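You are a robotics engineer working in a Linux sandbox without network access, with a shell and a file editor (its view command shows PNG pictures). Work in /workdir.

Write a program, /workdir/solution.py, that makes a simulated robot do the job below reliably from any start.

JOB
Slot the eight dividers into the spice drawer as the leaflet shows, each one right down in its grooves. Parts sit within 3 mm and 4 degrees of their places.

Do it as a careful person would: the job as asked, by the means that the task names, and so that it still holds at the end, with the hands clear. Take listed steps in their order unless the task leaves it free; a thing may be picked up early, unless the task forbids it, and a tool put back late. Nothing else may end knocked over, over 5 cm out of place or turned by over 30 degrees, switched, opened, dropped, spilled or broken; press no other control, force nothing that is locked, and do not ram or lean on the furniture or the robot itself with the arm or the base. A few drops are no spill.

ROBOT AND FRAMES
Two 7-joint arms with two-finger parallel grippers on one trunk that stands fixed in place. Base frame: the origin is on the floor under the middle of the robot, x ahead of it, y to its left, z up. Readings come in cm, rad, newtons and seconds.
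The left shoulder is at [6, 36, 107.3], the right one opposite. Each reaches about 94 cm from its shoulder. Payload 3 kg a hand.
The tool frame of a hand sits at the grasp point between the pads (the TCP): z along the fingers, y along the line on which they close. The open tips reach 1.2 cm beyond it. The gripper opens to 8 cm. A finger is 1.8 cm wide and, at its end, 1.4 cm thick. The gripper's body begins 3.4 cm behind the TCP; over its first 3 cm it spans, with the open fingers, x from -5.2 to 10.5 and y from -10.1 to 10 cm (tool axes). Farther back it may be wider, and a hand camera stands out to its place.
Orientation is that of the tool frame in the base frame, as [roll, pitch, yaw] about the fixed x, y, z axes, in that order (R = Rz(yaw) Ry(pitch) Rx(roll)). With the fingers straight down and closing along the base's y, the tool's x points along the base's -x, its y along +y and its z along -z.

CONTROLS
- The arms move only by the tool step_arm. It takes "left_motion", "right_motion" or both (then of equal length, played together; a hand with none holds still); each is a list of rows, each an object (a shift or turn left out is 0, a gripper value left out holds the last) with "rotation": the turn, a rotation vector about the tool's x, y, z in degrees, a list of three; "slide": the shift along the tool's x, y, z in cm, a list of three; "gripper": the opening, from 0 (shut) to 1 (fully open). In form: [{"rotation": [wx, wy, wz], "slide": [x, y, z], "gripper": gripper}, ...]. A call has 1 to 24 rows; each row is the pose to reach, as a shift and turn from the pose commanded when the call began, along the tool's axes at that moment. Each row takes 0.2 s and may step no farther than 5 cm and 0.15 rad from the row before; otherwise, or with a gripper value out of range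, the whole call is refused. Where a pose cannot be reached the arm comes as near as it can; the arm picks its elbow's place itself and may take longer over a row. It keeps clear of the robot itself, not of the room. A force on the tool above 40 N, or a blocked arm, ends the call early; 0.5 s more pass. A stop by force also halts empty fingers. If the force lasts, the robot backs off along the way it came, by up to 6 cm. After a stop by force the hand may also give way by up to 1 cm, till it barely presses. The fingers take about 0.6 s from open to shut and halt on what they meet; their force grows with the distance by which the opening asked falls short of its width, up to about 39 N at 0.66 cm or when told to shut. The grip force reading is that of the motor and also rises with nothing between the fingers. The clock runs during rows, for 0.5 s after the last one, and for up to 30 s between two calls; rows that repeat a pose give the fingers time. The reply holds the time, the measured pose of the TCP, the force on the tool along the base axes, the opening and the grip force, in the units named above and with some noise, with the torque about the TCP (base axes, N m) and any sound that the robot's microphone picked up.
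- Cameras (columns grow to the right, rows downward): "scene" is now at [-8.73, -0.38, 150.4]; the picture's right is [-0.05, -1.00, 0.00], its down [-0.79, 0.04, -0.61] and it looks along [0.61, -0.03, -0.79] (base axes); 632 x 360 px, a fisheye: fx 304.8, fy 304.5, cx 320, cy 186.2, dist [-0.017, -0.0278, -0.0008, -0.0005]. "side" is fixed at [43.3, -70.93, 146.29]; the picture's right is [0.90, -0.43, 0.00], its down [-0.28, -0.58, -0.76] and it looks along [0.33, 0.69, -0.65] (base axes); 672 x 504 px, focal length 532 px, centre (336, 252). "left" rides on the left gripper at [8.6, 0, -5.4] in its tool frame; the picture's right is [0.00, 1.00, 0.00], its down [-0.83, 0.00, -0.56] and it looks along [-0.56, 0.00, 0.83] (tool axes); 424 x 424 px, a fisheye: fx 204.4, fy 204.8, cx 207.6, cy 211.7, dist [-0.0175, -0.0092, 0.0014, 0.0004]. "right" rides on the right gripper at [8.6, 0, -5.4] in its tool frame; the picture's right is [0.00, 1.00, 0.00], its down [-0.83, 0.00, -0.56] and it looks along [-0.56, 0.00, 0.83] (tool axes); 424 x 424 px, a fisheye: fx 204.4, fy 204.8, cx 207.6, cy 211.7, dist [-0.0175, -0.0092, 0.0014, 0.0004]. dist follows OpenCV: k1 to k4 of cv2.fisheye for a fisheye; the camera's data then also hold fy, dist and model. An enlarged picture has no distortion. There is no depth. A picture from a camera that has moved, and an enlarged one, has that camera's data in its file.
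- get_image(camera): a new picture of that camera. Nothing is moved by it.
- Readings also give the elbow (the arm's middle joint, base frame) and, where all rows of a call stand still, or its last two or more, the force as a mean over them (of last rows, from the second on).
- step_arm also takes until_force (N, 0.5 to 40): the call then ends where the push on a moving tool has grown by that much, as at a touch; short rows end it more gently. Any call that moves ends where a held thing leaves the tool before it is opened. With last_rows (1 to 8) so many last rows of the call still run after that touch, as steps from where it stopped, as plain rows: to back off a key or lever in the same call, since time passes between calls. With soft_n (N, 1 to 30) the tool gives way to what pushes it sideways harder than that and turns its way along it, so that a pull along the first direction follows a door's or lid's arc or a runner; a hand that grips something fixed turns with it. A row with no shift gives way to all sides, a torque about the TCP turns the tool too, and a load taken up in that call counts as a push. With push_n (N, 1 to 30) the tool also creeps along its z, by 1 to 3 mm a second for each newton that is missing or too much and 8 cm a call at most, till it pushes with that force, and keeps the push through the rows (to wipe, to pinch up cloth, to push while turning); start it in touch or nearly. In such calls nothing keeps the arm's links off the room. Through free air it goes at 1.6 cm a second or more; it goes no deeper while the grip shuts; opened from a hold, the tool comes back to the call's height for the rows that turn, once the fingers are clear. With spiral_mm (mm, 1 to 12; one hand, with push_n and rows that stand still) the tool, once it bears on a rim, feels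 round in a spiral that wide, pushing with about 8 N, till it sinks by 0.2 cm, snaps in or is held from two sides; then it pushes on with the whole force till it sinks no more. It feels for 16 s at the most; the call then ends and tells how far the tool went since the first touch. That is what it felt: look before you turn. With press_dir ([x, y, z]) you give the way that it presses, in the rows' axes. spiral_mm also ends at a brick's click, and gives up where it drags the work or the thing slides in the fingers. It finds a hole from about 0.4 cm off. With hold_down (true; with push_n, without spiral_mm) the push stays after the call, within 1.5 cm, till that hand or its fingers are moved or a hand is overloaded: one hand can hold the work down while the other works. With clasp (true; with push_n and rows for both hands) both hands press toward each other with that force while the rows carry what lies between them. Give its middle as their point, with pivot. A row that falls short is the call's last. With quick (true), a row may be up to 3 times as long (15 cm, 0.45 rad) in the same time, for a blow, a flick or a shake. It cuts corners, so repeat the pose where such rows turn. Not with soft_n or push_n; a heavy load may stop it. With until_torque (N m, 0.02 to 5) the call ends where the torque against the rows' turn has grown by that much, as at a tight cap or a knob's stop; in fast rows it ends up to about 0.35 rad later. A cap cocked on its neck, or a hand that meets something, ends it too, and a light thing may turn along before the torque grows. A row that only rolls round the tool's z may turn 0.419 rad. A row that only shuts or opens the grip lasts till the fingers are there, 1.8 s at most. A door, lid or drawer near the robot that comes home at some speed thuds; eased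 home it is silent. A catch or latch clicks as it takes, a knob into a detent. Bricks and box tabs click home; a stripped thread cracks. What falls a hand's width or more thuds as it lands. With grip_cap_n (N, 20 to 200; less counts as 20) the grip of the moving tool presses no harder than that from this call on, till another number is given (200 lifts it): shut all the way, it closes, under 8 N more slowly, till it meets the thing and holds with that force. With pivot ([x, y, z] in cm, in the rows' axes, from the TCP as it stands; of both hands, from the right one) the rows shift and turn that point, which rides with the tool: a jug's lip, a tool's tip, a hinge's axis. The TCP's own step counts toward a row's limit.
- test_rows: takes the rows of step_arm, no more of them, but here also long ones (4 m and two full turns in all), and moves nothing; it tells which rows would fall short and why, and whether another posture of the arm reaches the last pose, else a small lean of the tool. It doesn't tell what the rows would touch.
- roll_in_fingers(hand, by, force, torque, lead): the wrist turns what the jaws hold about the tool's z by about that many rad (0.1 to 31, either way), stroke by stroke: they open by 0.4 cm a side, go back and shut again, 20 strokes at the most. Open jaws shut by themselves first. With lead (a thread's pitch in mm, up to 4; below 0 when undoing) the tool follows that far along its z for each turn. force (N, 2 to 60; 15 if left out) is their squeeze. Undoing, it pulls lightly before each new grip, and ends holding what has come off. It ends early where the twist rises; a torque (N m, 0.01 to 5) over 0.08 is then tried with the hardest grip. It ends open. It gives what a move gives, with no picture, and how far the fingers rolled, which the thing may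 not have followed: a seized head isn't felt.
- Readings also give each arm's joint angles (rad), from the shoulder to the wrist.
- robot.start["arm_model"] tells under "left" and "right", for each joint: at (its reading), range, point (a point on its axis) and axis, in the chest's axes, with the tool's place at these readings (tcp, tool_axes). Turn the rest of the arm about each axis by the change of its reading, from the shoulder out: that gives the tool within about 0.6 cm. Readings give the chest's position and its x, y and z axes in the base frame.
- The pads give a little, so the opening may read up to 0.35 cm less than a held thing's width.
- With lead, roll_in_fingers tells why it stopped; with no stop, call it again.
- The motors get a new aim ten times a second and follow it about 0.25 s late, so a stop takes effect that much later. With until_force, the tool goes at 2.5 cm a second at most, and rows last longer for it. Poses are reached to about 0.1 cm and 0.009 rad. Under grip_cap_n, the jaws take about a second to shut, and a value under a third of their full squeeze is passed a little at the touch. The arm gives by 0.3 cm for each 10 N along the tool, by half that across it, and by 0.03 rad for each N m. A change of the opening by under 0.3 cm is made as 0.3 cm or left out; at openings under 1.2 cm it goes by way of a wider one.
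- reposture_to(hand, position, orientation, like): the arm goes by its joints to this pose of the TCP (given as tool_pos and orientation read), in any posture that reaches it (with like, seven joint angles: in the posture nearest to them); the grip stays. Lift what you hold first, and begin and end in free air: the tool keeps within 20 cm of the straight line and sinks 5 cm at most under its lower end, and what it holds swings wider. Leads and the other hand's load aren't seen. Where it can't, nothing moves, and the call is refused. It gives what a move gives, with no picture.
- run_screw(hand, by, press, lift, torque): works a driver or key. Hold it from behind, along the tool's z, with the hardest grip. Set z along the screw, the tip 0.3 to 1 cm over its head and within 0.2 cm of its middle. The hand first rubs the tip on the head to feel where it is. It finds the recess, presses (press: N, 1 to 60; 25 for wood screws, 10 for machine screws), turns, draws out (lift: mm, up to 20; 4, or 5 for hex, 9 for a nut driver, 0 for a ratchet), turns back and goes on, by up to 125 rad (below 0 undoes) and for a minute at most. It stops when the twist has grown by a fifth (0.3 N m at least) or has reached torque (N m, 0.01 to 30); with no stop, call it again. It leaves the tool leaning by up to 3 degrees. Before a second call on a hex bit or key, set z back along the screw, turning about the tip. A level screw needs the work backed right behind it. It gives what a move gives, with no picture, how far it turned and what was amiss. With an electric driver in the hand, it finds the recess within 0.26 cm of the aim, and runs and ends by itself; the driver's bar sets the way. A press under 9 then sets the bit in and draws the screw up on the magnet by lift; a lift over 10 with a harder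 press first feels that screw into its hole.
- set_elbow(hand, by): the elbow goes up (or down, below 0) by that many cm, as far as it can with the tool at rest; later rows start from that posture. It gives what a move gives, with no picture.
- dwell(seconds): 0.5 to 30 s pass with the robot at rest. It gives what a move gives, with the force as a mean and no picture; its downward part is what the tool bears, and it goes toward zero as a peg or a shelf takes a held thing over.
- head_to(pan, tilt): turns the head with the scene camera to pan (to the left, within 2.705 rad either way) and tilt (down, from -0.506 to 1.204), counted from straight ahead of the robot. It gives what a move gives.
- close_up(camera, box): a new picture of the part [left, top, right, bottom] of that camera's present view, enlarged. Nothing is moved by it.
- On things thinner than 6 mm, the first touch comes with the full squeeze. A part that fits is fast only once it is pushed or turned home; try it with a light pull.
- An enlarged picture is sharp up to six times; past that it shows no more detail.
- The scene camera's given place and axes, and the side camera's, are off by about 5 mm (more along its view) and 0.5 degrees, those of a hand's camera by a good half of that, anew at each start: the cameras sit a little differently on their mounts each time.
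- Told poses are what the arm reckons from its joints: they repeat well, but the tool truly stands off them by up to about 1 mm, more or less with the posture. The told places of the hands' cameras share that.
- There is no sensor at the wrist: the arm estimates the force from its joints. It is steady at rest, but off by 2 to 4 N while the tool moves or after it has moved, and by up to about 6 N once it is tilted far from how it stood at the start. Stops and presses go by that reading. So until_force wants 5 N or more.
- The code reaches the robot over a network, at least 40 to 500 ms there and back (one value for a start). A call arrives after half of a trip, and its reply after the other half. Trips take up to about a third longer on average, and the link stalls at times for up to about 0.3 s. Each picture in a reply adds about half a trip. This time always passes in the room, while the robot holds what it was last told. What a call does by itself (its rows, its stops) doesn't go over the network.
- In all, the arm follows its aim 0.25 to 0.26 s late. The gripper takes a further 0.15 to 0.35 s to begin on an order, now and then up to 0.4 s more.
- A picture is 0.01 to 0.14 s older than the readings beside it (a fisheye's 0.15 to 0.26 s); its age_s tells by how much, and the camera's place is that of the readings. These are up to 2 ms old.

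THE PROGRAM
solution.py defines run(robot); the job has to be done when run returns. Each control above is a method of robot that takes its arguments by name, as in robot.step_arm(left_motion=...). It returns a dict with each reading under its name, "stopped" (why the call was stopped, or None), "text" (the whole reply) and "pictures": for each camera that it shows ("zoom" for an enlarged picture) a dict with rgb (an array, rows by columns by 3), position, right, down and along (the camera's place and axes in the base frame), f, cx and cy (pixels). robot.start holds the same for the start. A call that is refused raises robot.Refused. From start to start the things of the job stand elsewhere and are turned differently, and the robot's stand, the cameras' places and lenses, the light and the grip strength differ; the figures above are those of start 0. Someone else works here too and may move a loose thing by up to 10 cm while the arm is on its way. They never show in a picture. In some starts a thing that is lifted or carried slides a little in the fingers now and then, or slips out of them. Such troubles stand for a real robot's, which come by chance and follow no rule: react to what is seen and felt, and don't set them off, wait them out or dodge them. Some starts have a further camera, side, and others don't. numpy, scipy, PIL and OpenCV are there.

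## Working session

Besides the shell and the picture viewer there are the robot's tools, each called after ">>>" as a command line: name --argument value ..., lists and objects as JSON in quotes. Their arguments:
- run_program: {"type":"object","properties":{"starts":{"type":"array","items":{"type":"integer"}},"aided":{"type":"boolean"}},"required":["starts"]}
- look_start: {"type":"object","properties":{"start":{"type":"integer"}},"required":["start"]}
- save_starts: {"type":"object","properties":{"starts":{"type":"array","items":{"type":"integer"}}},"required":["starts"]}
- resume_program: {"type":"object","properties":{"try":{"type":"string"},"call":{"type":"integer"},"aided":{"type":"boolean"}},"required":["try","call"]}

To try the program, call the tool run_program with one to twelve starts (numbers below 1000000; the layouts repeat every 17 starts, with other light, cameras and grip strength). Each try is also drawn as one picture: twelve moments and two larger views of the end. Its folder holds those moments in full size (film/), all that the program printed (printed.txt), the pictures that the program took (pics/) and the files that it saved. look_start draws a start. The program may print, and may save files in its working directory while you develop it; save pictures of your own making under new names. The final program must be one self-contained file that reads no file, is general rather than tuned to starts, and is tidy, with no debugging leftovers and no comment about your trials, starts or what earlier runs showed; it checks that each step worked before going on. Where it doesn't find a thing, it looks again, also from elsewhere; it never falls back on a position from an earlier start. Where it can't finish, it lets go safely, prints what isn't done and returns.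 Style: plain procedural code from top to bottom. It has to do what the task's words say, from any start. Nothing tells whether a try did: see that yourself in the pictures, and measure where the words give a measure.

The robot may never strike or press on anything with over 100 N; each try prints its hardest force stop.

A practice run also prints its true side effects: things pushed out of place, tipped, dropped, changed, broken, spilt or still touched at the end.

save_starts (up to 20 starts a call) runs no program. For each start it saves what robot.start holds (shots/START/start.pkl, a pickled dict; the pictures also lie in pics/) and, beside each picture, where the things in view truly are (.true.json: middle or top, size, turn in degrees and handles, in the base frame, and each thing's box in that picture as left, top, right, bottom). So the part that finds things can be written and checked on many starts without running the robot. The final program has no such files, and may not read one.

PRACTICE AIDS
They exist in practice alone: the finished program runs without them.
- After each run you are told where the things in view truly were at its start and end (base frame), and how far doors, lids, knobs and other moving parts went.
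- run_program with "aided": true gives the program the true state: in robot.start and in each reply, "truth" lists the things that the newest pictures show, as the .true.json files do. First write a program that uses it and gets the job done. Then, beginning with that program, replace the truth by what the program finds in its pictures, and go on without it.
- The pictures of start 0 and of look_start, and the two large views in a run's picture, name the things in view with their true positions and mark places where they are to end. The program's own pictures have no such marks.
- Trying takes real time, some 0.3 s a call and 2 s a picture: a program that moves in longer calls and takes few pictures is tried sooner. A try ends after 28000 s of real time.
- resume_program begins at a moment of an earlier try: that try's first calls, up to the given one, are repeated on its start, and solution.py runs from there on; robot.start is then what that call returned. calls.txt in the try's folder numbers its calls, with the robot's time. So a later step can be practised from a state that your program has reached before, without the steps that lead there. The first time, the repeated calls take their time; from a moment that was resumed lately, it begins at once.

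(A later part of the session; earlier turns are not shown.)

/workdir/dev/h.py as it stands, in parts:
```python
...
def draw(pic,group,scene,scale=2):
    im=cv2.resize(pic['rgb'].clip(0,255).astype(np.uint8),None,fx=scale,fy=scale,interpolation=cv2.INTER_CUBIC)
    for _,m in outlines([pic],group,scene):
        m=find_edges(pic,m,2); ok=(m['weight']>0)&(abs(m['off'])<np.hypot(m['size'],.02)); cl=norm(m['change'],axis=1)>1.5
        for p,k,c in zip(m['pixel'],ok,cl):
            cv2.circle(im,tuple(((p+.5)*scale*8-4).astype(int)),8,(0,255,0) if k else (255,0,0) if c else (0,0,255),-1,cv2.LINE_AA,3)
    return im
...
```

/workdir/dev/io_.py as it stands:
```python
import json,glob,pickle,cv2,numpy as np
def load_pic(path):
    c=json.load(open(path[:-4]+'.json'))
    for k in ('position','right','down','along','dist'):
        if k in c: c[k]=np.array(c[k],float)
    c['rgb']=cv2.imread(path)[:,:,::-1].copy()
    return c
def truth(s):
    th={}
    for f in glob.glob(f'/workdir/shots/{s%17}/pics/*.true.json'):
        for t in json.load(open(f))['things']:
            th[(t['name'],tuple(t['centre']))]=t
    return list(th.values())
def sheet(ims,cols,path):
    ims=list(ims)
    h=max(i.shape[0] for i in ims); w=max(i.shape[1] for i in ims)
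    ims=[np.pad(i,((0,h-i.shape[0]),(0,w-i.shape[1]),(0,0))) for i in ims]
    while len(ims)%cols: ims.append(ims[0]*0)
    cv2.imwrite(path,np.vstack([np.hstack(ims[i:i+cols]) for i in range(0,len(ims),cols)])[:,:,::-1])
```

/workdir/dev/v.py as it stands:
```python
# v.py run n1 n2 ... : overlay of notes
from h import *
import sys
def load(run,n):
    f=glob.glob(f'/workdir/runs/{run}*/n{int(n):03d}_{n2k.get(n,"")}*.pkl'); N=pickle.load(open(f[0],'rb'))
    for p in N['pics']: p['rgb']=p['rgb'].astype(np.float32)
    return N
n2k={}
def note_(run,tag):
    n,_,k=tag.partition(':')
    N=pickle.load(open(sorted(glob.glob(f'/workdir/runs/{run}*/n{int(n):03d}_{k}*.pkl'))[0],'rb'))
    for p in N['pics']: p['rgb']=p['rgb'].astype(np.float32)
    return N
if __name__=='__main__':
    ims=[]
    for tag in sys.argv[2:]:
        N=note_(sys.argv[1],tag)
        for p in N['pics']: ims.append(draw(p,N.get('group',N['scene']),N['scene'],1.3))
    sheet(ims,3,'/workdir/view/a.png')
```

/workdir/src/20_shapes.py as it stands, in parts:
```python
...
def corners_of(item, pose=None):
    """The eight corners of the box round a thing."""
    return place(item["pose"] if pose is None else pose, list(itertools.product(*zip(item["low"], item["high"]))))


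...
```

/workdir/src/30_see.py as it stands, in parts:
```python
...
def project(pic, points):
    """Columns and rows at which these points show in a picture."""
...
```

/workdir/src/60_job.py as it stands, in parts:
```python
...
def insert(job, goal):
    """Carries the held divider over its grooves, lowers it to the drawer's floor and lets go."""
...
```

>>> run_program --starts '[22,24,28,33,29,32]' --aided true

```text
start 22: the program ran to its end; ended at 478 s after 314 calls; force stops 0; side effects: none; picture: runs/013_start22/film.png
truly, at the start (base frame, cm): spice drawer middle [75.6, 6.7, 77.4], turned -93.0 degrees; long divider middle [76.4, 45.9, 77.4], turned 15.0 degrees; long divider middle [78.8, 37.3, 77.4], turned 15.0 degrees; cross divider middle [85.5, -21.0, 77.4], turned -15.0 degrees; cross divider middle [84.4, -25.4, 77.4], turned -15.0 degrees; cross divider middle [83.3, -29.7, 77.4], turned -15.0 degrees; cross divider middle [82.1, -34.1, 77.4], turned -15.0 degrees; short divider middle [77.6, 41.6, 77.4], turned 15.0 degrees; short divider middle [79.9, 32.9, 77.4], turned 15.0 degrees; strip stand middle [83.8, -27.6, 75.2], turned -105.0 degrees
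truly, at the end (base frame, cm): spice drawer middle [73.8, 6.6, 77.4], turned -93.0 degrees; long divider middle [71.9, 6.7, 77.3], turned 87.0 degrees; long divider middle [79.5, 6.3, 77.3], turned -93.0 degrees; cross divider middle [75.1, -4.7, 77.3], turned -3.0 degrees; cross divider middle [75.7, 6.5, 77.3], turned -3.0 degrees; cross divider middle [76.0, 12.1, 77.3], turned -3.0 degrees; cross divider middle [76.3, 17.7, 77.3], turned -3.0 degrees; short divider middle [82.3, 0.5, 77.3], turned -3.0 degrees; short divider middle [68.6, 1.2, 77.3], turned 177.0 degrees; strip stand middle [78.2, 39.5, 75.2], turned -75.0 degrees
All eight dividers are down in their grooves.

start 24: the program ran to its end; ended at 644 s after 408 calls; force stops 0; side effects: none; picture: runs/013_start24/film.png
truly, at the start (base frame, cm): spice drawer middle [79.4, 7.1, 77.4], turned -78.0 degrees; long divider middle [80.3, 50.3, 77.4], turned -2.0 degrees; long divider middle [80.0, 41.3, 77.4], turned -2.0 degrees; cross divider middle [82.5, -22.4, 77.4], turned 5.0 degrees; cross divider middle [82.9, -26.8, 77.4], turned 5.0 degrees; cross divider middle [83.3, -31.3, 77.4], turned 5.0 degrees; cross divider middle [83.7, -35.8, 77.4], turned 5.0 degrees; short divider middle [80.2, 45.8, 77.4], turned -2.0 degrees; short divider middle [79.9, 36.8, 77.4], turned -2.0 degrees; strip stand middle [80.1, 43.5, 75.2], turned -92.0 degrees
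truly, at the end (base frame, cm): spice drawer middle [67.6, 7.1, 77.4], turned -77.0 degrees; long divider middle [65.8, 6.6, 77.3], turned -77.0 degrees; long divider middle [73.2, 8.3, 77.3], turned -77.0 degrees; cross divider middle [71.9, -3.4, 77.3], turned 13.0 degrees; cross divider middle [69.5, 7.5, 77.3], turned 13.0 degrees; cross divider middle [68.3, 13.0, 77.3], turned 13.0 degrees; cross divider middle [67.1, 18.4, 77.3], turned 13.0 degrees; short divider middle [77.5, 3.5, 77.3], turned 12.0 degrees; short divider middle [64.2, 0.5, 79.2], turned 13.0 degrees; strip stand middle [80.1, 44.2, 75.2], turned -92.0 degrees
Trying again: the right hand did not get where it was sent.
Trying again: the right hand did not get where it was sent.
Trying again: a short divider is not where it was left.
Trying again: the divider stops short of the drawer's floor.
Trying again: the divider stops short of the drawer's floor.
Trying again: the divider stops short of the drawer's floor.
Trying again: the divider stops short of the drawer's floor.
Stopped: the divider stops short of the drawer's floor. Not done: short divider.

start 28: the program ran to its end; ended at 187 s after 105 calls; force stops 0; side effects: none; picture: runs/013_start28/film.png
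truly, at the start (base frame, cm): spice drawer middle [74.5, -1.4, 77.4], turned -96.0 degrees; long divider middle [76.1, 40.5, 77.4], turned 12.0 degrees; long divider middle [78.0, 31.7, 77.4], turned 12.0 degrees; cross divider middle [69.4, -34.3, 77.4], turned 25.0 degrees; cross divider middle [71.3, -38.4, 77.4], turned 25.0 degrees; cross divider middle [73.2, -42.5, 77.4], turned 25.0 degrees; cross divider middle [75.2, -46.5, 77.4], turned 25.0 degrees; short divider middle [77.0, 36.1, 77.4], turned 12.0 degrees; short divider middle [79.0, 27.3, 77.4], turned 12.0 degrees; strip stand middle [77.5, 33.9, 75.2], turned -78.0 degrees
truly, at the end (base frame, cm): spice drawer middle [61.1, 2.2, 77.4], turned -91.0 degrees; long divider middle [69.3, 26.8, 80.3], turned 37.0 degrees; long divider middle [78.0, 31.7, 77.4], turned 12.0 degrees; cross divider middle [69.4, -34.3, 77.4], turned 25.0 degrees; cross divider middle [71.3, -38.4, 77.4], turned 25.0 degrees; cross divider middle [73.2, -42.5, 77.4], turned 25.0 degrees; cross divider middle [75.2, -46.5, 77.4], turned 25.0 degrees; short divider middle [77.1, 36.1, 77.4], turned 12.0 degrees; short divider middle [79.0, 27.3, 77.4], turned 12.0 degrees; strip stand middle [72.3, -40.4, 75.2], turned -65.0 degrees; strip stand middle [77.5, 33.9, 75.2], turned -78.0 degrees
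Trying again: the left hand did not get where it was sent.
Trying again: the stand was not found.
Trying again: the stand was not found.
Trying again: the stand was not found.
Trying again: the stand was not found.
Stopped: the stand was not found. Not done: long divider, long divider, cross divider, cross divider, cross divider, cross divider, short divider, short divider.

start 33: the program ran to its end; ended at 130 s after 64 calls; force stops 0; side effects: none; picture: runs/013_start33/film.png
truly, at the start (base frame, cm): spice drawer middle [75.5, 6.1, 77.4], turned -92.0 degrees; long divider middle [83.6, 45.0, 77.4], turned -2.0 degrees; long divider middle [83.4, 36.0, 77.4], turned -2.0 degrees; cross divider middle [67.4, -21.1, 77.4], turned -7.0 degrees; cross divider middle [66.9, -25.6, 77.4], turned -7.0 degrees; cross divider middle [66.4, -30.0, 77.4], turned -7.0 degrees; cross divider middle [65.9, -34.5, 77.4], turned -7.0 degrees; short divider middle [83.5, 40.5, 77.4], turned -2.0 degrees; short divider middle [83.2, 31.5, 77.4], turned -2.0 degrees; strip stand middle [66.6, -27.8, 75.2], turned -97.0 degrees; strip stand middle [83.4, 38.3, 75.2], turned -92.0 degrees
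truly, at the end (base frame, cm): spice drawer middle [62.1, 6.3, 77.4], turned -92.0 degrees; long divider middle [83.6, 45.0, 77.4], turned -2.0 degrees; long divider middle [83.4, 36.0, 77.4], turned -2.0 degrees; cross divider middle [67.4, -21.1, 77.4], turned -7.0 degrees; cross divider middle [66.9, -25.6, 77.4], turned -7.0 degrees; cross divider middle [66.4, -30.0, 77.4], turned -7.0 degrees; cross divider middle [65.9, -34.5, 77.4], turned -7.0 degrees; short divider middle [83.5, 40.5, 77.4], turned -2.0 degrees; short divider middle [83.2, 31.5, 77.4], turned -2.0 degrees; strip stand middle [66.6, -27.8, 75.2], turned -97.0 degrees
Trying again: a long divider is not where it was left.
Trying again: a long divider is not where it was left.
Trying again: a long divider is not where it was left.
Trying again: a long divider is not where it was left.
Trying again: a long divider is not where it was left.
Stopped: a long divider is not where it was left. Not done: long divider, long divider, cross divider, cross divider, cross divider, cross divider, short divider, short divider.

start 29: the program ran to its end; ended at 133 s after 69 calls; force stops 0; side effects: none; picture: runs/013_start29/film.png
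truly, at the start (base frame, cm): spice drawer middle [79.7, 10.9, 77.4], turned -91.0 degrees; long divider middle [81.7, 49.0, 77.4], turned 11.0 degrees; long divider middle [83.5, 40.1, 77.4], turned 11.0 degrees; cross divider middle [82.3, -16.5, 77.4], turned -22.0 degrees; cross divider middle [80.7, -20.7, 77.4], turned -22.0 degrees; cross divider middle [79.0, -24.9, 77.4], turned -22.0 degrees; cross divider middle [77.3, -29.1, 77.4], turned -22.0 degrees; short divider middle [82.6, 44.6, 77.4], turned 11.0 degrees; short divider middle [84.3, 35.7, 77.4], turned 11.0 degrees; strip stand middle [79.8, -22.8, 75.2], turned -112.0 degrees
truly, at the end (base frame, cm): spice drawer middle [66.4, 11.0, 77.4], turned -91.0 degrees; long divider middle [63.9, 16.5, 78.2], turned -70.0 degrees; long divider middle [83.5, 40.1, 77.4], turned 11.0 degrees; cross divider middle [82.3, -16.5, 77.4], turned -22.0 degrees; cross divider middle [80.7, -20.7, 77.4], turned -22.0 degrees; cross divider middle [79.0, -24.9, 77.4], turned -22.0 degrees; cross divider middle [77.3, -29.1, 77.4], turned -22.0 degrees; short divider middle [82.6, 44.6, 77.4], turned 11.0 degrees; short divider middle [84.3, 35.7, 77.4], turned 11.0 degrees
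Trying again: the left hand did not get where it was sent.
Trying again: a long divider is not where it was left.
Trying again: a long divider is not where it was left.
Trying again: a long divider is not where it was left.
Trying again: a long divider is not where it was left.
Stopped: a long divider is not where it was left. Not done: long divider, long divider, cross divider, cross divider, cross divider, cross divider, short divider, short divider.

start 32: the program ran to its end; ended at 111 s after 71 calls; force stops 0; side effects: none; picture: runs/013_start32/film.png
truly, at the start (base frame, cm): spice drawer middle [80.3, -5.1, 77.4], turned -169.0 degrees; long divider middle [77.8, 33.0, 77.4], turned 13.0 degrees; long divider middle [79.8, 24.2, 77.4], turned 13.0 degrees; cross divider middle [77.2, -33.3, 77.4], turned -19.0 degrees; cross divider middle [75.7, -37.5, 77.4], turned -19.0 degrees; cross divider middle [74.2, -41.7, 77.4], turned -19.0 degrees; cross divider middle [72.7, -46.0, 77.4], turned -19.0 degrees; short divider middle [78.8, 28.6, 77.4], turned 13.0 degrees; short divider middle [80.8, 19.8, 77.4], turned 13.0 degrees; strip stand middle [74.9, -39.6, 75.2], turned -109.0 degrees
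truly, at the end (base frame, cm): spice drawer middle [80.3, -5.1, 77.4], turned -169.0 degrees; long divider middle [77.8, 33.0, 77.4], turned 13.0 degrees; long divider middle [79.8, 24.2, 77.4], turned 13.0 degrees; cross divider middle [77.2, -33.3, 77.4], turned -19.0 degrees; cross divider middle [75.7, -37.5, 77.4], turned -19.0 degrees; cross divider middle [74.2, -41.7, 77.4], turned -19.0 degrees; cross divider middle [72.7, -46.0, 77.4], turned -19.0 degrees; short divider middle [78.8, 28.6, 77.4], turned 13.0 degrees; short divider middle [80.8, 19.8, 77.4], turned 13.0 degrees; strip stand middle [74.9, -39.6, 75.2], turned -109.0 degrees
Trying again: the stand was not where it had been.
Trying again: the stand was not where it had been.
Trying again: the stand was not where it had been.
Trying again: the stand was not where it had been.
Trying again: the stand was not where it had been.
Stopped: the stand was not where it had been. Not done: long divider, long divider, cross divider, cross divider, cross divider, cross divider, short divider, short divider.
```

```bash
cd /workdir; for s in 28 29; do echo "== $s"; sed -n '/=====/,$p' runs/013_start$s/log.txt | grep -v tried | cut -c1-215 | head -22; done
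```

```text
== 28
===== ('long', 0.0, np.float64(-3.8), 0) 84.9
  move left (77.35 47.93 87.05 | -167.83 0.13 0.02) err [ -5.55   9.68  -1.54   0.11  -0.42 -67.77] [-0.1, 0.2, -1.5] [-0.17, 0.02, 0.04] 2.81 0.0 None 
  move left (77.35 47.93 87.05 | -167.83 0.13 0.02) err [ 0.03 -0.06 -0.04 -0.12  0.17 -0.47] [1.0, 1.1, -2.2] [-0.17, 0.09, -0.05] 2.81 0.0 None 
locate stand (77.50 33.90 74.02 | -77.80 -0.02 -0.01) 0.72 [-0.01 -0.02  0.02 -0.02 -0.03  0.06]
part long 0.82 [ 0.03  0.    0.    0.57 -0.    0.06]
seated 51.89
  move left (78.78 41.08 85.02 | -167.77 -0.01 0.35) err [-0.02 -0.    0.03  0.44  0.22  0.35] [0.6, 1.4, 0.8] [-0.33, 0.15, -0.1] 2.81 0.2 None 
locate stand (77.47 33.96 74.05 | -77.81 0.01 -0.00) 0.76 [-0.06 -0.02  0.05 -0.01  0.02 -0.02]
  move left (78.75 41.13 81.65 | -167.78 -0.00 0.31) err [-0.    0.04  0.02 -0.31 -0.19  0.02] [-1.9, 0.3, 0.0] [-0.09, -0.04, 0.01] 2.81 0.0 None 
  move left (78.75 41.13 79.05 | -167.78 -0.00 0.31) err [-0.01  0.06 -0.08 -0.31 -0.19  0.02] [2.0, 2.1, 0.8] [-0.24, 0.22, -0.13] 2.81 0.1 None 
  move left (78.75 41.13 79.05 | -167.78 -0.00 0.31) err [ 0.03 -0.05  0.04  0.51  0.01 -0.08] [-0.2, 1.2, 0.8] [-0.14, 0.03, -0.05] 2.81 0.0 None 
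  move left (78.75 41.13 79.05 | -167.78 -0.00 0.31) err [ 0.02 -0.    0.03 -0.11 -0.19  0.02] [0.1, 0.7, 1.7] [-0.09, 0.08, -0.1] 2.81 0.1 None 
  grip left 0.59 22.2 [0.6, 0.3, 1.5] None
  move left (78.77 41.14 88.02 | -167.80 -0.11 0.49) err [-0.08  0.03 -0.01 -0.    0.4   0.  ] [0.0, -0.4, -2.5] [0.0, 0.03, 0.0] 0.59 21.8 None 
  move left (74.76 41.09 88.03 | -167.80 0.11 0.49) err [ 0.08  0.08  0.   -0.    0.   -0.  ] [0.0, 0.9, -1.4] [-0.19, -0.07, 0.04] 0.59 22.1 None 
  move left (59.23 5.06 87.88 | -91.16 -0.08 -0.20) err [19.41  8.01 -0.2  -0.74  0.41 71.65] [0.9, 0.5, -1.8] [-0.2, 0.09, -0.05] 0.0 17.0 stopped in row 9 (left hand): the held thing left the tool; the commanded p
TROUBLE the left hand did not get where it was sent
  grip left 1.21 0.0 [2.0, 0.9, -0.7] None
  move left (77.27 47.97 87.01 | -167.78 -0.00 0.31) err [-0.07  0.01  0.01  0.09  0.01 -0.18] [0.3, 0.3, 0.2] [-0.15, -0.01, -0.2] 2.81 0.0 None 
locate stand (77.51 33.93 74.04 | -77.84 -0.05 -0.03) 0.35 [ 0.03  0.03  0.04 -0.05 -0.09 -0.04]
  move left (52.00 46.00 108.00 | 0.00 0.00 0.00) err [-5.880e+00  5.000e-01  4.870e+00  1.500e-01  5.000e-02  6.766e+01] [2.2, -0.2, -0.5] [-0.04, 0.34, -0.19] 2.81 0.1 None 
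  move left (52.00 46.00 108.00 | 0.00 0.00 0.00) err [ 0.01  0.    0.    0.04 -0.4   0.16] [0.0, 0.5, -1.2] [-0.06, 0.01, -0.11] 2.81 0.1 None 
== 29
===== ('long', 0.0, np.float64(-3.8), 0) 90.1
  move left (77.72 55.19 87.01 | 11.22 -0.15 -0.09) err [ 0.08  0.03 -0.1   0.   -0.23  0.03] [0.2, -0.8, 0.1] [0.08, 0.28, -0.22] 2.79 0.1 None 
locate stand (83.15 42.27 74.03 | -78.85 -0.00 0.07) 0.79 [-0.04  0.01  0.03  0.12 -0.01 -0.13]
part long 0.86 [ 0.    0.    0.    0.7   0.   -0.05]
seated 51.92
  move left (79.09 48.35 85.03 | 11.11 -0.07 -0.40) err [-0.09 -0.    0.02 -0.64  0.32 -0.36] [0.6, 0.4, -0.3] [0.07, 0.08, 0.02] 2.79 0.1 None 
locate stand (83.16 42.28 74.04 | -78.76 0.02 0.11) 0.75 [-0.    0.    0.04  0.19  0.04  0.16]
  move left (79.08 48.34 81.64 | 11.20 -0.11 -0.38) err [ 0.08 -0.02 -0.    0.1  -0.11 -0.2 ] [1.4, 0.9, 1.8] [0.01, 0.1, 0.08] 2.79 0.0 None 
  move left (79.08 48.34 79.04 | 11.20 -0.11 -0.38) err [-0.03 -0.02 -0.    0.1  -0.11 -0.2 ] [0.5, 0.4, 3.3] [0.0, -0.03, 0.13] 2.79 0.0 None 
  grip left 0.59 34.0 [0.6, 0.6, 3.4] None
  move left (79.11 48.33 88.04 | 11.32 -0.17 -0.44) err [ 0.04  0.05  0.01 -0.1   0.    0.3 ] [1.7, -0.4, -1.1] [0.05, 0.34, 0.0] 0.59 34.0 None 
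  move left (69.28 48.37 88.03 | 11.15 -0.17 -0.38) err [-0.01  0.05 -0.   -0.   -0.2  -0.2 ] [0.8, -1.5, 0.2] [0.3, 0.13, 0.01] 0.59 33.9 None 
  move left (64.74 13.73 87.91 | -90.91 -0.11 0.03) err [  3.49   0.3   -0.13   0.68  -0.06 -17.71] [0.3, -0.3, 1.7] [-0.08, 0.15, 0.04] 0.0 27.1 stopped in row 17 (left hand): the held thing left the tool; the comm
TROUBLE the left hand did not get where it was sent
  grip left 1.21 0.1 [-0.2, -0.8, 1.4] None
  move left (77.72 55.21 86.99 | 11.20 -0.11 -0.38) err [ 0.08  0.09 -0.03  0.    0.2   0.09] [0.0, -0.9, 0.9] [0.1, 0.22, 0.05] 2.79 0.3 None 
locate stand (83.15 42.28 74.03 | -78.84 -0.00 0.07) 0.53 [-0.   -0.    0.03  0.12 -0.   -0.14]
part long 0.1 [ 0.   -0.04 -0.01  0.06  0.03 -0.29]
TROUBLE a long divider is not where it was left
  move left (77.75 55.27 86.97 | 10.96 -0.09 -0.43) err [-0.05 -0.01  0.03 -0.1   0.15 -0.34] [0.5, -0.6, 1.3] [0.13, 0.11, -0.04] 2.79 0.1 None 
locate stand (83.18 42.27 74.05 | -78.90 -0.01 0.06) 0.53 [ 0.02  0.03  0.05  0.1  -0.01 -0.1 ]
part long 0.16 [-0.14 -0.05 -0.01  0.07  0.04 -0.42]
```

```bash
cd /workdir; python3 - <<'E'
import sys; sys.path.insert(0,'dev')
from io_ import *
import glob
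from PIL import Image
ims=[]
for s in (28,29):
    fs=sorted(glob.glob(f'runs/013_start{s}/pics/*.png')); print([f.split('/')[-1] for f in fs[10:30]])
E
```

```text
['018_right.png', '020_right.png', '023_right.png', '026_right.png', '030_left.png', '032_left.png', '035_left.png', '038_left.png', '040_left.png', '043_left.png', '053_left.png', '057_left.png', '059_left.png', '073_left.png', '079_scene.png', '080_zoom.png', '082_left.png', '085_left.png', '090_scene.png', '091_zoom.png']
['019_right.png', '021_right.png', '024_right.png', '027_right.png', '031_left.png', '033_left.png', '036_left.png', '039_left.png', '041_left.png', '044_left.png', '055_left.png', '057_left.png', '060_left.png', '072_left.png', '074_left.png', '077_left.png', '081_left.png', '084_left.png']
```

```bash
cd /workdir; ls runs/013_start29/film runs/013_start28/film; python3 - <<'E'
import sys; sys.path.insert(0,'dev')
from io_ import *
import glob,cv2,numpy as np
from PIL import Image
ims=[]
for s in (28,29):
    fs=sorted(glob.glob(f'runs/013_start{s}/pics/*.png'))
    sc=[f for f in fs if 'scene' in f][-1]
    a=np.array(Image.open(sc).convert('RGB'))[120:260,200:440]; ims.append(cv2.resize(a,None,fx=3,fy=3,interpolation=cv2.INTER_CUBIC))
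ims.append(np.array(Image.open('runs/013_start28/pics/080_zoom.png').convert('RGB')))
ims.append(np.array(Image.open('runs/013_start28/pics/073_left.png').convert('RGB')))
sheet(ims,2,'view/a.png')
E
```

```text
runs/013_start28/film:
00_0s.png
01_12s.png
02_23s.png
03_43s.png
04_57s.png
05_85s.png
06_96s.png
07_118s.png
08_131s.png
09_151s.png
10_165s.png
11_187s.png

runs/013_start29/film:
00_0s.png
01_8s.png
02_13s.png
03_25s.png
04_39s.png
05_55s.png
06_70s.png
07_82s.png
08_95s.png
09_110s.png
10_123s.png
11_133s.png
```

View /workdir/view/a.png

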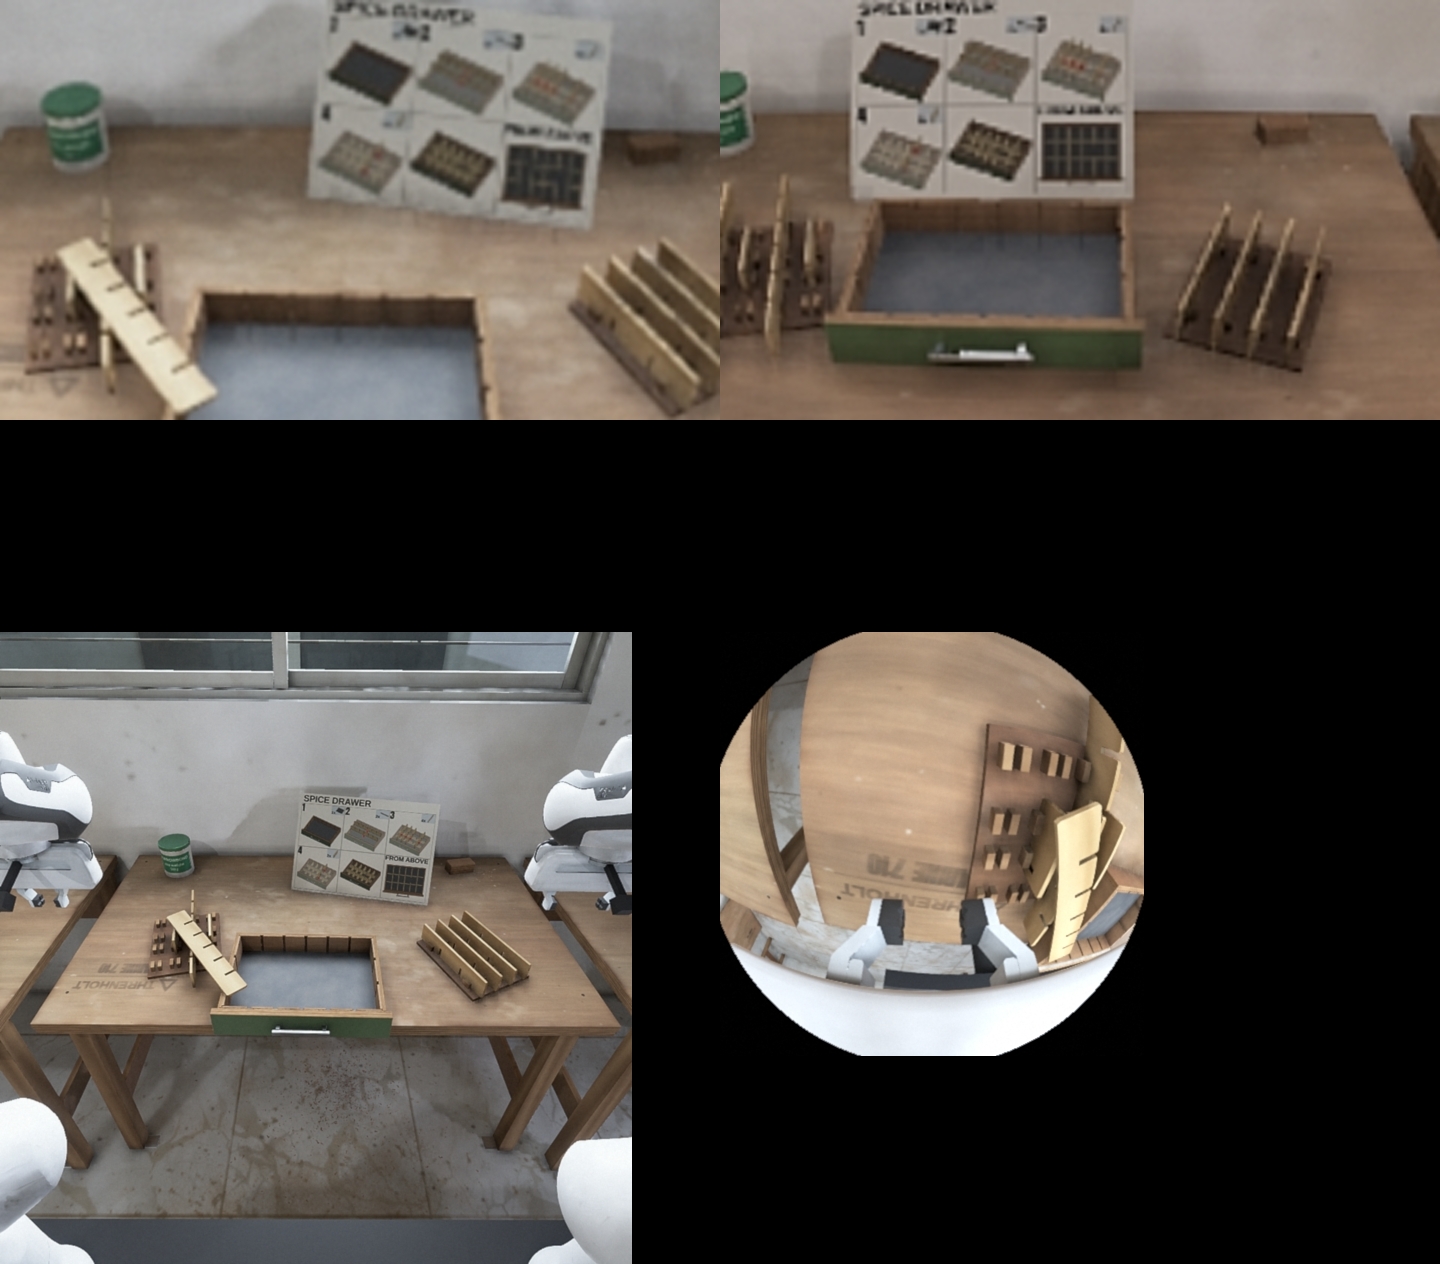

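```bash
cd /workdir; echo == 33; sed -n '/=====/,$p' runs/013_start33/log.txt | grep -v "move" | cut -c1-160 | head -10; echo == 32; grep -v "move" runs/013_start32/log.txt | cut -c1-160 | head -18;  echo == 24; grep -v "move\|tried\|grip\|locate" runs/013_start24/log.txt | cut -c1-150 | tail -32; grep "left the" runs/013_start24/log.txt | cut -c1-200; grep -B1 -A6 "TROUBLE the right" runs/013_start24/log.txt | grep -v move | cut -c1-150
```

```text
== 33
===== ('long', 0.0, np.float64(-3.8), 0) 91.3
locate stand (66.39 -27.78 73.97 | 83.13 0.03 0.00) 0.48 [ 0.01  0.18 -0.03  0.01  0.04  0.06]
   tried [0.27 0.26]
part long 0.39 [-0.09 -0.01  0.   -0.12  0.01  0.06]
TROUBLE a long divider is not where it was left
locate stand (66.46 -27.79 73.97 | 83.16 0.02 -0.01) 0.48 [-0.   -0.07 -0.03 -0.02  0.03  0.05]
   tried [0.28 0.28]
part long 0.45 [ 0.78 -0.   -0.   -0.07  0.01 -0.03]
TROUBLE a long divider is not where it was left
locate stand (66.35 -27.80 73.98 | 83.19 0.02 0.02) 0.5 [-0.02  0.1  -0.02  0.03  0.03  0.06]
== 32
find drawer (79.36 -7.82 73.35 | -169.66 -0.60 -0.01) 0.94
find stand (72.84 -40.14 73.85 | -109.80 -0.14 -0.18) 0.7
find stand (76.45 25.07 73.70 | 102.38 0.09 -0.08) 0.64
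locate drawer (80.63 -6.90 73.77 | -169.40 -0.11 0.03) 0.8 [-1.42 -0.68 -0.23  0.05 -0.19  0.45]
calibrate right [ 0.12 -0.04 -0.18 -0.13 -0.13 -0.28] (80.51 -6.89 73.98 | -169.26 -0.02 0.01) [0.78, 0.87, 0.85]
locate stand (73.79 -39.20 73.94 | -109.26 0.01 -0.12) 0.5 [-1.2   0.58 -0.06 -0.21  0.02  0.93]
locate drawer (80.24 -7.07 73.96 | -169.50 0.05 -0.07) 0.75 [ 0.3   0.12 -0.04 -0.12  0.08 -0.42]
calibrate left [-0.33 -0.01 -0.05  0.14  0.18  0.1 ] (80.51 -7.12 74.00 | -169.56 -0.03 0.02) [0.75, 0.86, 0.82]
locate stand (79.19 26.25 73.99 | 102.60 -0.21 0.06) 0.57 [ 0.56 -2.93 -0.01  0.11 -0.36  0.37]
find stand (76.45 25.07 73.70 | 102.39 0.09 -0.08) 0.63
TROUBLE the stand was not where it had been
locate stand (79.10 26.22 74.03 | 102.62 -0.17 -0.05) 0.59 [ 0.55 -2.83  0.03 -0.08 -0.3   0.4 ]
find stand (76.46 25.07 73.69 | 102.37 0.09 -0.08) 0.65
TROUBLE the stand was not where it had been
locate stand (79.20 26.24 73.96 | 102.59 -0.07 0.09) 0.57 [ 0.55 -2.93 -0.04  0.16 -0.12  0.38]
find stand (76.46 25.07 73.69 | 102.38 0.09 -0.08) 0.63
TROUBLE the stand was not where it had been
locate stand (79.21 26.26 74.01 | 102.62 -0.10 0.06) 0.57 [ 0.57 -2.94  0.01  0.11 -0.18  0.42]
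== 24
part short 0.86 [-0.02  0.01  0.07  0.02  0.26 -0.  ]
seated 0.09
===== ('short', np.float64(5.6), -6.9, 90) 459.2
part short 0.53 [-0.0000e+00 -2.6000e-01  6.0000e-02 -1.0000e-02  4.6000e-01 -3.1401e+02]
TROUBLE a short divider is not where it was left
part short 0.79 [ 0.04  0.04  0.01 -0.42 -0.01 -0.08]
seated 41.2
held short 0.78 [-0.03  0.13 -0.07 -0.01 -0.75  0.45] in drawer (5.65 -6.66 14.55 | 90.54 -0.32 0.24)
held short 0.84 [ 0.02 -0.04  0.02 -0.   -0.02 -0.07] in drawer (5.63 -6.86 11.52 | 90.03 0.14 0.23)
held short 0.74 [-0.02  0.01 -0.06 -0.    2.26 -0.09] in drawer (5.56 -6.92 9.39 | 90.02 1.06 -0.28)
down (5.66 -6.89 8.14 | 89.85 0.09 -0.05)
TROUBLE the divider stops short of the drawer's floor
held short 0.77 [ 0.02  0.02  0.03 -0.04 -3.25  0.33] in drawer (5.58 -6.92 14.82 | 90.39 -2.10 -0.18)
held short 0.89 [-0.02 -0.04  0.01 -0.01 -0.15 -0.04] in drawer (5.62 -6.87 11.54 | 89.79 0.03 -0.02)
held short 0.77 [-0.03  0.05 -0.02  0.01  2.08 -0.24] in drawer (5.62 -6.91 9.34 | 90.28 1.12 0.40)
down (5.64 -6.95 8.19 | 90.16 0.43 0.28)
TROUBLE the divider stops short of the drawer's floor
held short 0.8 [ 0.    0.    0.09 -0.01 -2.67  0.31] in drawer (5.60 -6.88 14.84 | 89.78 -1.55 -0.06)
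held short 0.84 [ 0.01 -0.01 -0.03 -0.01 -0.13 -0.03] in drawer (5.53 -6.88 11.48 | 89.77 -0.21 0.14)
held short 0.81 [-0.01  0.   -0.09  0.    1.43 -0.29] in drawer (5.57 -6.86 9.37 | 90.29 1.23 -0.17)
down (5.61 -6.89 8.21 | 90.18 0.54 -0.28)
TROUBLE the divider stops short of the drawer's floor
held short 0.8 [ 0.03  0.    0.06  0.01 -1.52  0.03] in drawer (5.68 -6.82 14.82 | 89.74 -0.68 0.26)
held short 0.85 [-0.02  0.03  0.03  0.01 -0.17  0.2 ] in drawer (5.53 -6.89 11.59 | 90.15 -0.44 -0.09)
held short 0.78 [-0.02 -0.01 -0.01 -0.    0.83  0.1 ] in drawer (5.58 -6.85 9.39 | 89.99 0.53 0.05)
down (5.62 -6.81 8.26 | 89.94 0.24 -0.01)
TROUBLE the divider stops short of the drawer's floor
held short 0.78 [ 0.02 -0.01 -0.03 -0.   -1.75  0.11] in drawer (5.68 -6.88 14.81 | 89.91 -0.91 -0.06)
held short 0.85 [-0.   -0.01  0.03 -0.01 -0.05 -0.08] in drawer (5.60 -6.87 11.59 | 90.24 0.29 0.14)
held short 0.8 [-0.03 -0.01 -0.   -0.    0.5  -0.2 ] in drawer (5.59 -6.89 9.38 | 90.26 0.15 -0.45)
down (5.69 -6.91 8.21 | 89.90 -0.03 0.13)
TROUBLE the divider stops short of the drawer's floor
  move right (76.41 -36.44 88.01 | 5.08 0.00 0.09) err [ 0.02 -0.02  0.01 -0.    0.   -0.  ] [-0.3, 1.1, -0.5] [0.01, -0.12, 0.06] 0.0 18.8 stopped in row 6 (right hand): the held thing left the tool;
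  move right (77.80 -31.79 87.95 | 4.90 -0.11 -0.32) err [ 0.02 -0.07  0.29  0.1  -0.   -0.2 ] [-0.3, 0.9, -1.0] [-0.02, -0.06, 0.12] 0.0 20.9 stopped in row 6 (right hand): the held thing left the to
TROUBLE the right hand did not get where it was sent
  grip right 1.2 0.1 [-0.4, 1.1, -0.4] None
locate stand (83.26 -29.04 74.00 | 95.17 0.01 -0.03) 0.8 [-0.02 -0.03  0.   -0.06  0.02 -0.09]
   tried [0.7  0.68]
part cross 0.86 [-0.15 -0.01 -0.   -0.32 -0.01 -0.07]
seated 58.35
--
TROUBLE the right hand did not get where it was sent
  grip right 1.2 0.1 [-0.7, 0.6, -1.8] None
locate stand (83.22 -28.99 74.05 | 95.24 -0.03 0.02) 0.76 [ 0.    0.02  0.05  0.04 -0.06 -0.  ]
   tried [0.58 0.66]
part cross 0.85 [-0.83 -0.03  0.01  0.23  0.    0.  ]
seated 48.07
```

```bash
cd /workdir; export OMP_NUM_THREADS=1; grep -A12 "5.6), -6.9" runs/013_start24/log.txt | cut -c1-170; ls runs/013_start24 | grep part | tail -3; python3 - <<'E'
import sys; sys.path.insert(0,'dev')
from v import *
fs=sorted(glob.glob('runs/013_start24/n*_part.pkl'))[-2:]
ims=[]
for f in fs:
    N=pickle.load(open(f,'rb')); p=N['pics'][0]; ims.append(cv2.resize(p['rgb'],None,fx=1.7,fy=1.7,interpolation=cv2.INTER_CUBIC)); p['rgb']=p['rgb'].astype(np.float32)
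    ims.append(draw(p,[i for i in N['scene'] if abs(i['pose'][1,3]-44)<10],N['scene'],1.7))
sheet(ims,2,'view/a.png')
E
```

```text
===== ('short', np.float64(5.6), -6.9, 90) 459.2
  move left (79.67 29.99 87.03 | 178.06 -0.08 -0.07) err [ 0.09 -0.    0.06 -0.28  0.64  0.32] [-2.2, 0.5, -0.8] [0.07, -0.29, -0.16] 2.81 0.0 None 
locate stand (80.07 43.99 74.00 | -91.81 -0.02 -0.11) 0.44 [-0.25 -0.06  0.   -0.19 -0.03  0.22]
   tried [0.3  0.28 0.31]
part short 0.53 [-0.0000e+00 -2.6000e-01  6.0000e-02 -1.0000e-02  4.6000e-01 -3.1401e+02]
TROUBLE a short divider is not where it was left
  move left (79.76 29.99 87.50 | 177.88 0.29 0.09) err [-0.01  0.01 -0.01  0.   -0.7  -0.  ] [-2.6, 1.7, -0.5] [-0.22, -0.02, -0.03] 2.81 0.1 None 
  move left (79.67 30.50 87.08 | -1.72 0.11 -0.18) err [-6.000e-02 -1.500e-01 -1.900e-01 -1.500e-01 -3.700e-01  8.946e+01] [-2.8, 1.5, -1.1] [-0.07, -0.21, -0.03] 2.81 0.
  move left (79.67 30.50 87.08 | -1.72 0.11 -0.18) err [ 0.03  0.01  0.01 -0.28  0.12  0.15] [-2.4, 0.8, -1.1] [-0.19, -0.36, 0.17] 2.81 0.0 None 
locate stand (80.01 43.93 74.12 | -91.90 -0.13 0.09) 0.66 [ 0.06 -0.06  0.12  0.15 -0.22 -0.15]
   tried [0.6  0.58 0.59]
part short 0.79 [ 0.04  0.04  0.01 -0.42 -0.01 -0.08]
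seated 41.2
n105_part.pkl
n106_part.pkl
n107_part.pkl
```

View /workdir/view/a.png

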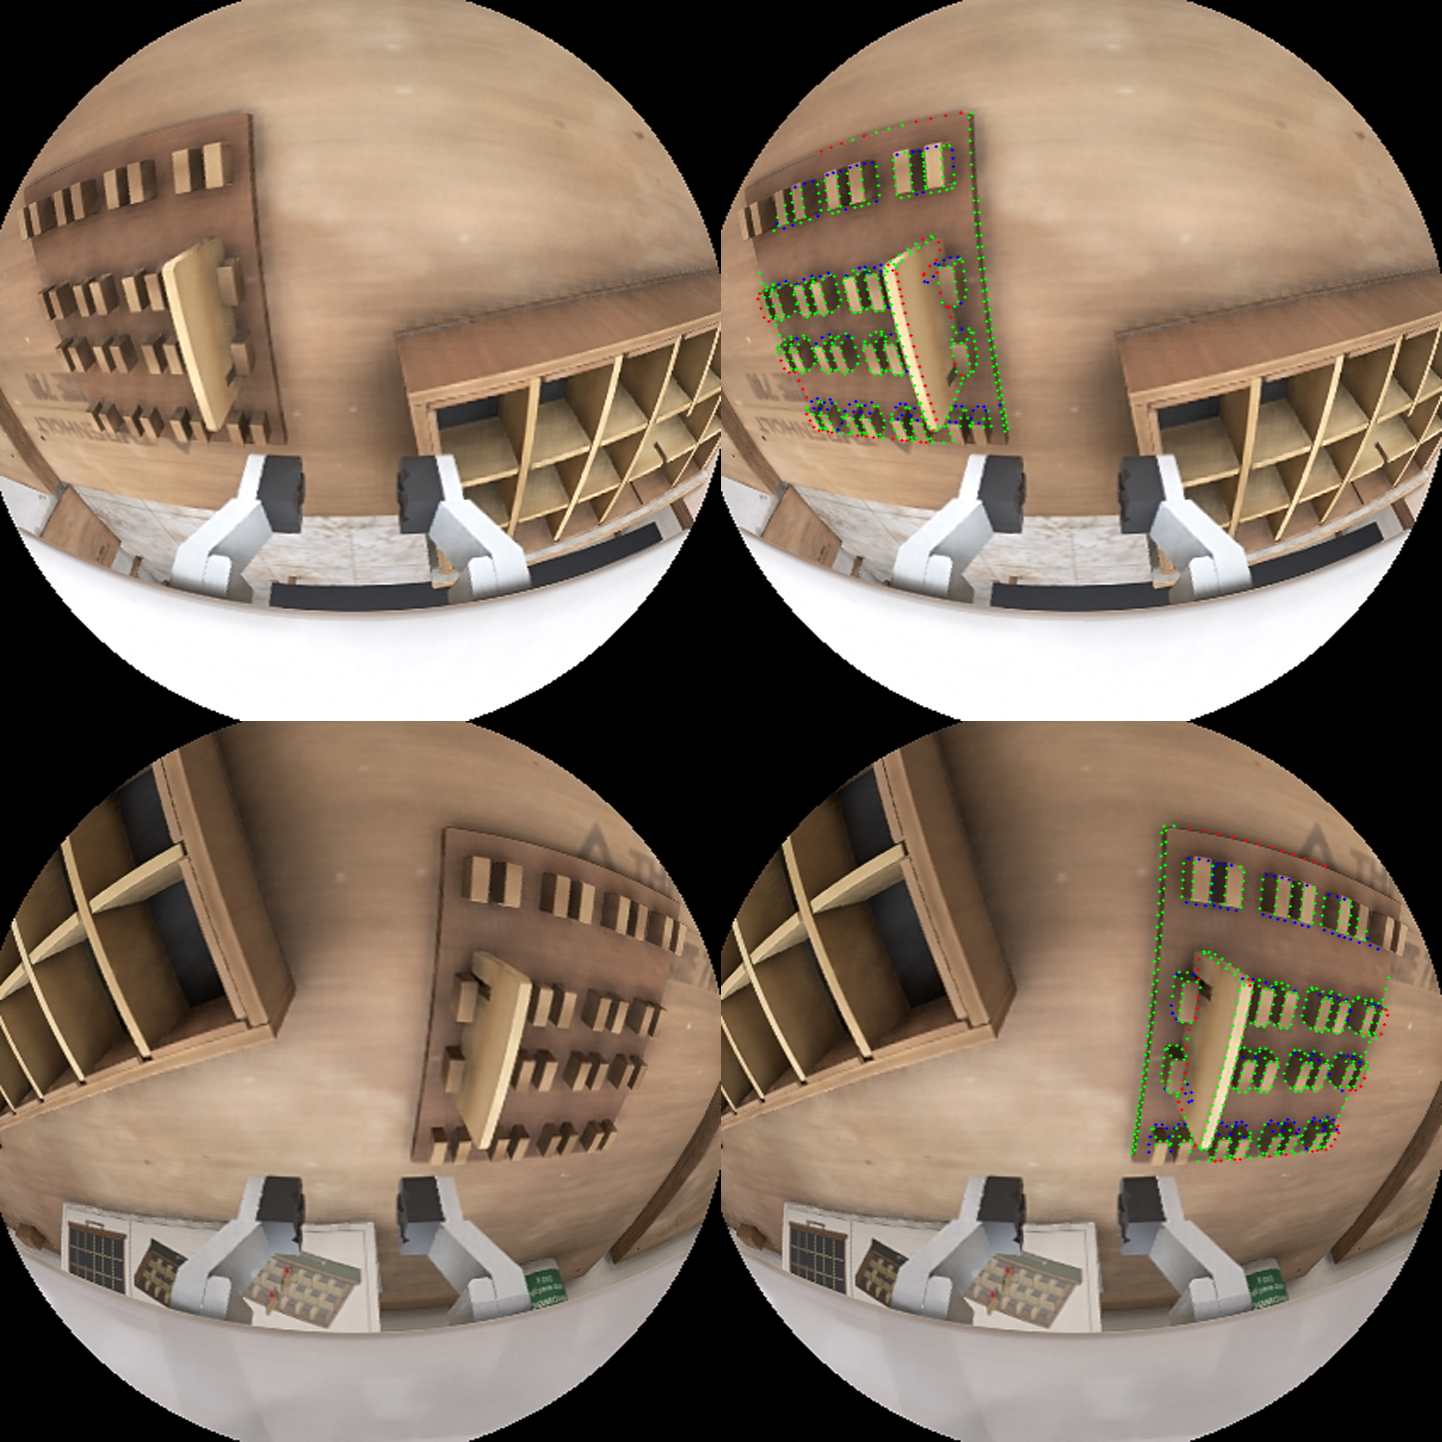

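```bash
cd /workdir; export OMP_NUM_THREADS=1; cat > dev/stand_cal.py <<'E'
from v import *
from scipy.optimize import minimize
import multiprocessing as mp
cv2.setNumThreads(1)
def notes(pattern,kind):
    out=[]
    for f in sorted(glob.glob(pattern)):
        N=pickle.load(open(f,'rb'))
        if N['group'][0]['kind']==kind: out.append((f,N))
    return out
if __name__=='__main__':
    Ns=notes('runs/013_start2[24]/n*_locate.pkl','stand')
    print([(f[-20:],len(N['group'])) for f,N in Ns])
    ims=[]
    for f,N in [x for x in Ns if len(x[1]['group'])==2][:6]:
        p=N['pics'][0]; px=project(p,corners_of(N['group'][0])); lo=np.clip(px.min(0)-5,0,423).astype(int); hi=np.clip(px.max(0)+5,0,423).astype(int)
        im=p['rgb'][lo[1]:hi[1],lo[0]:hi[0]]; s=700/max(im.shape); ims.append(cv2.resize(im,None,fx=s,fy=s,interpolation=cv2.INTER_CUBIC))
    sheet(ims[:4],2,'view/a.png')
E
python3 dev/stand_cal.py >/dev/null
```

```text
(no output)
```

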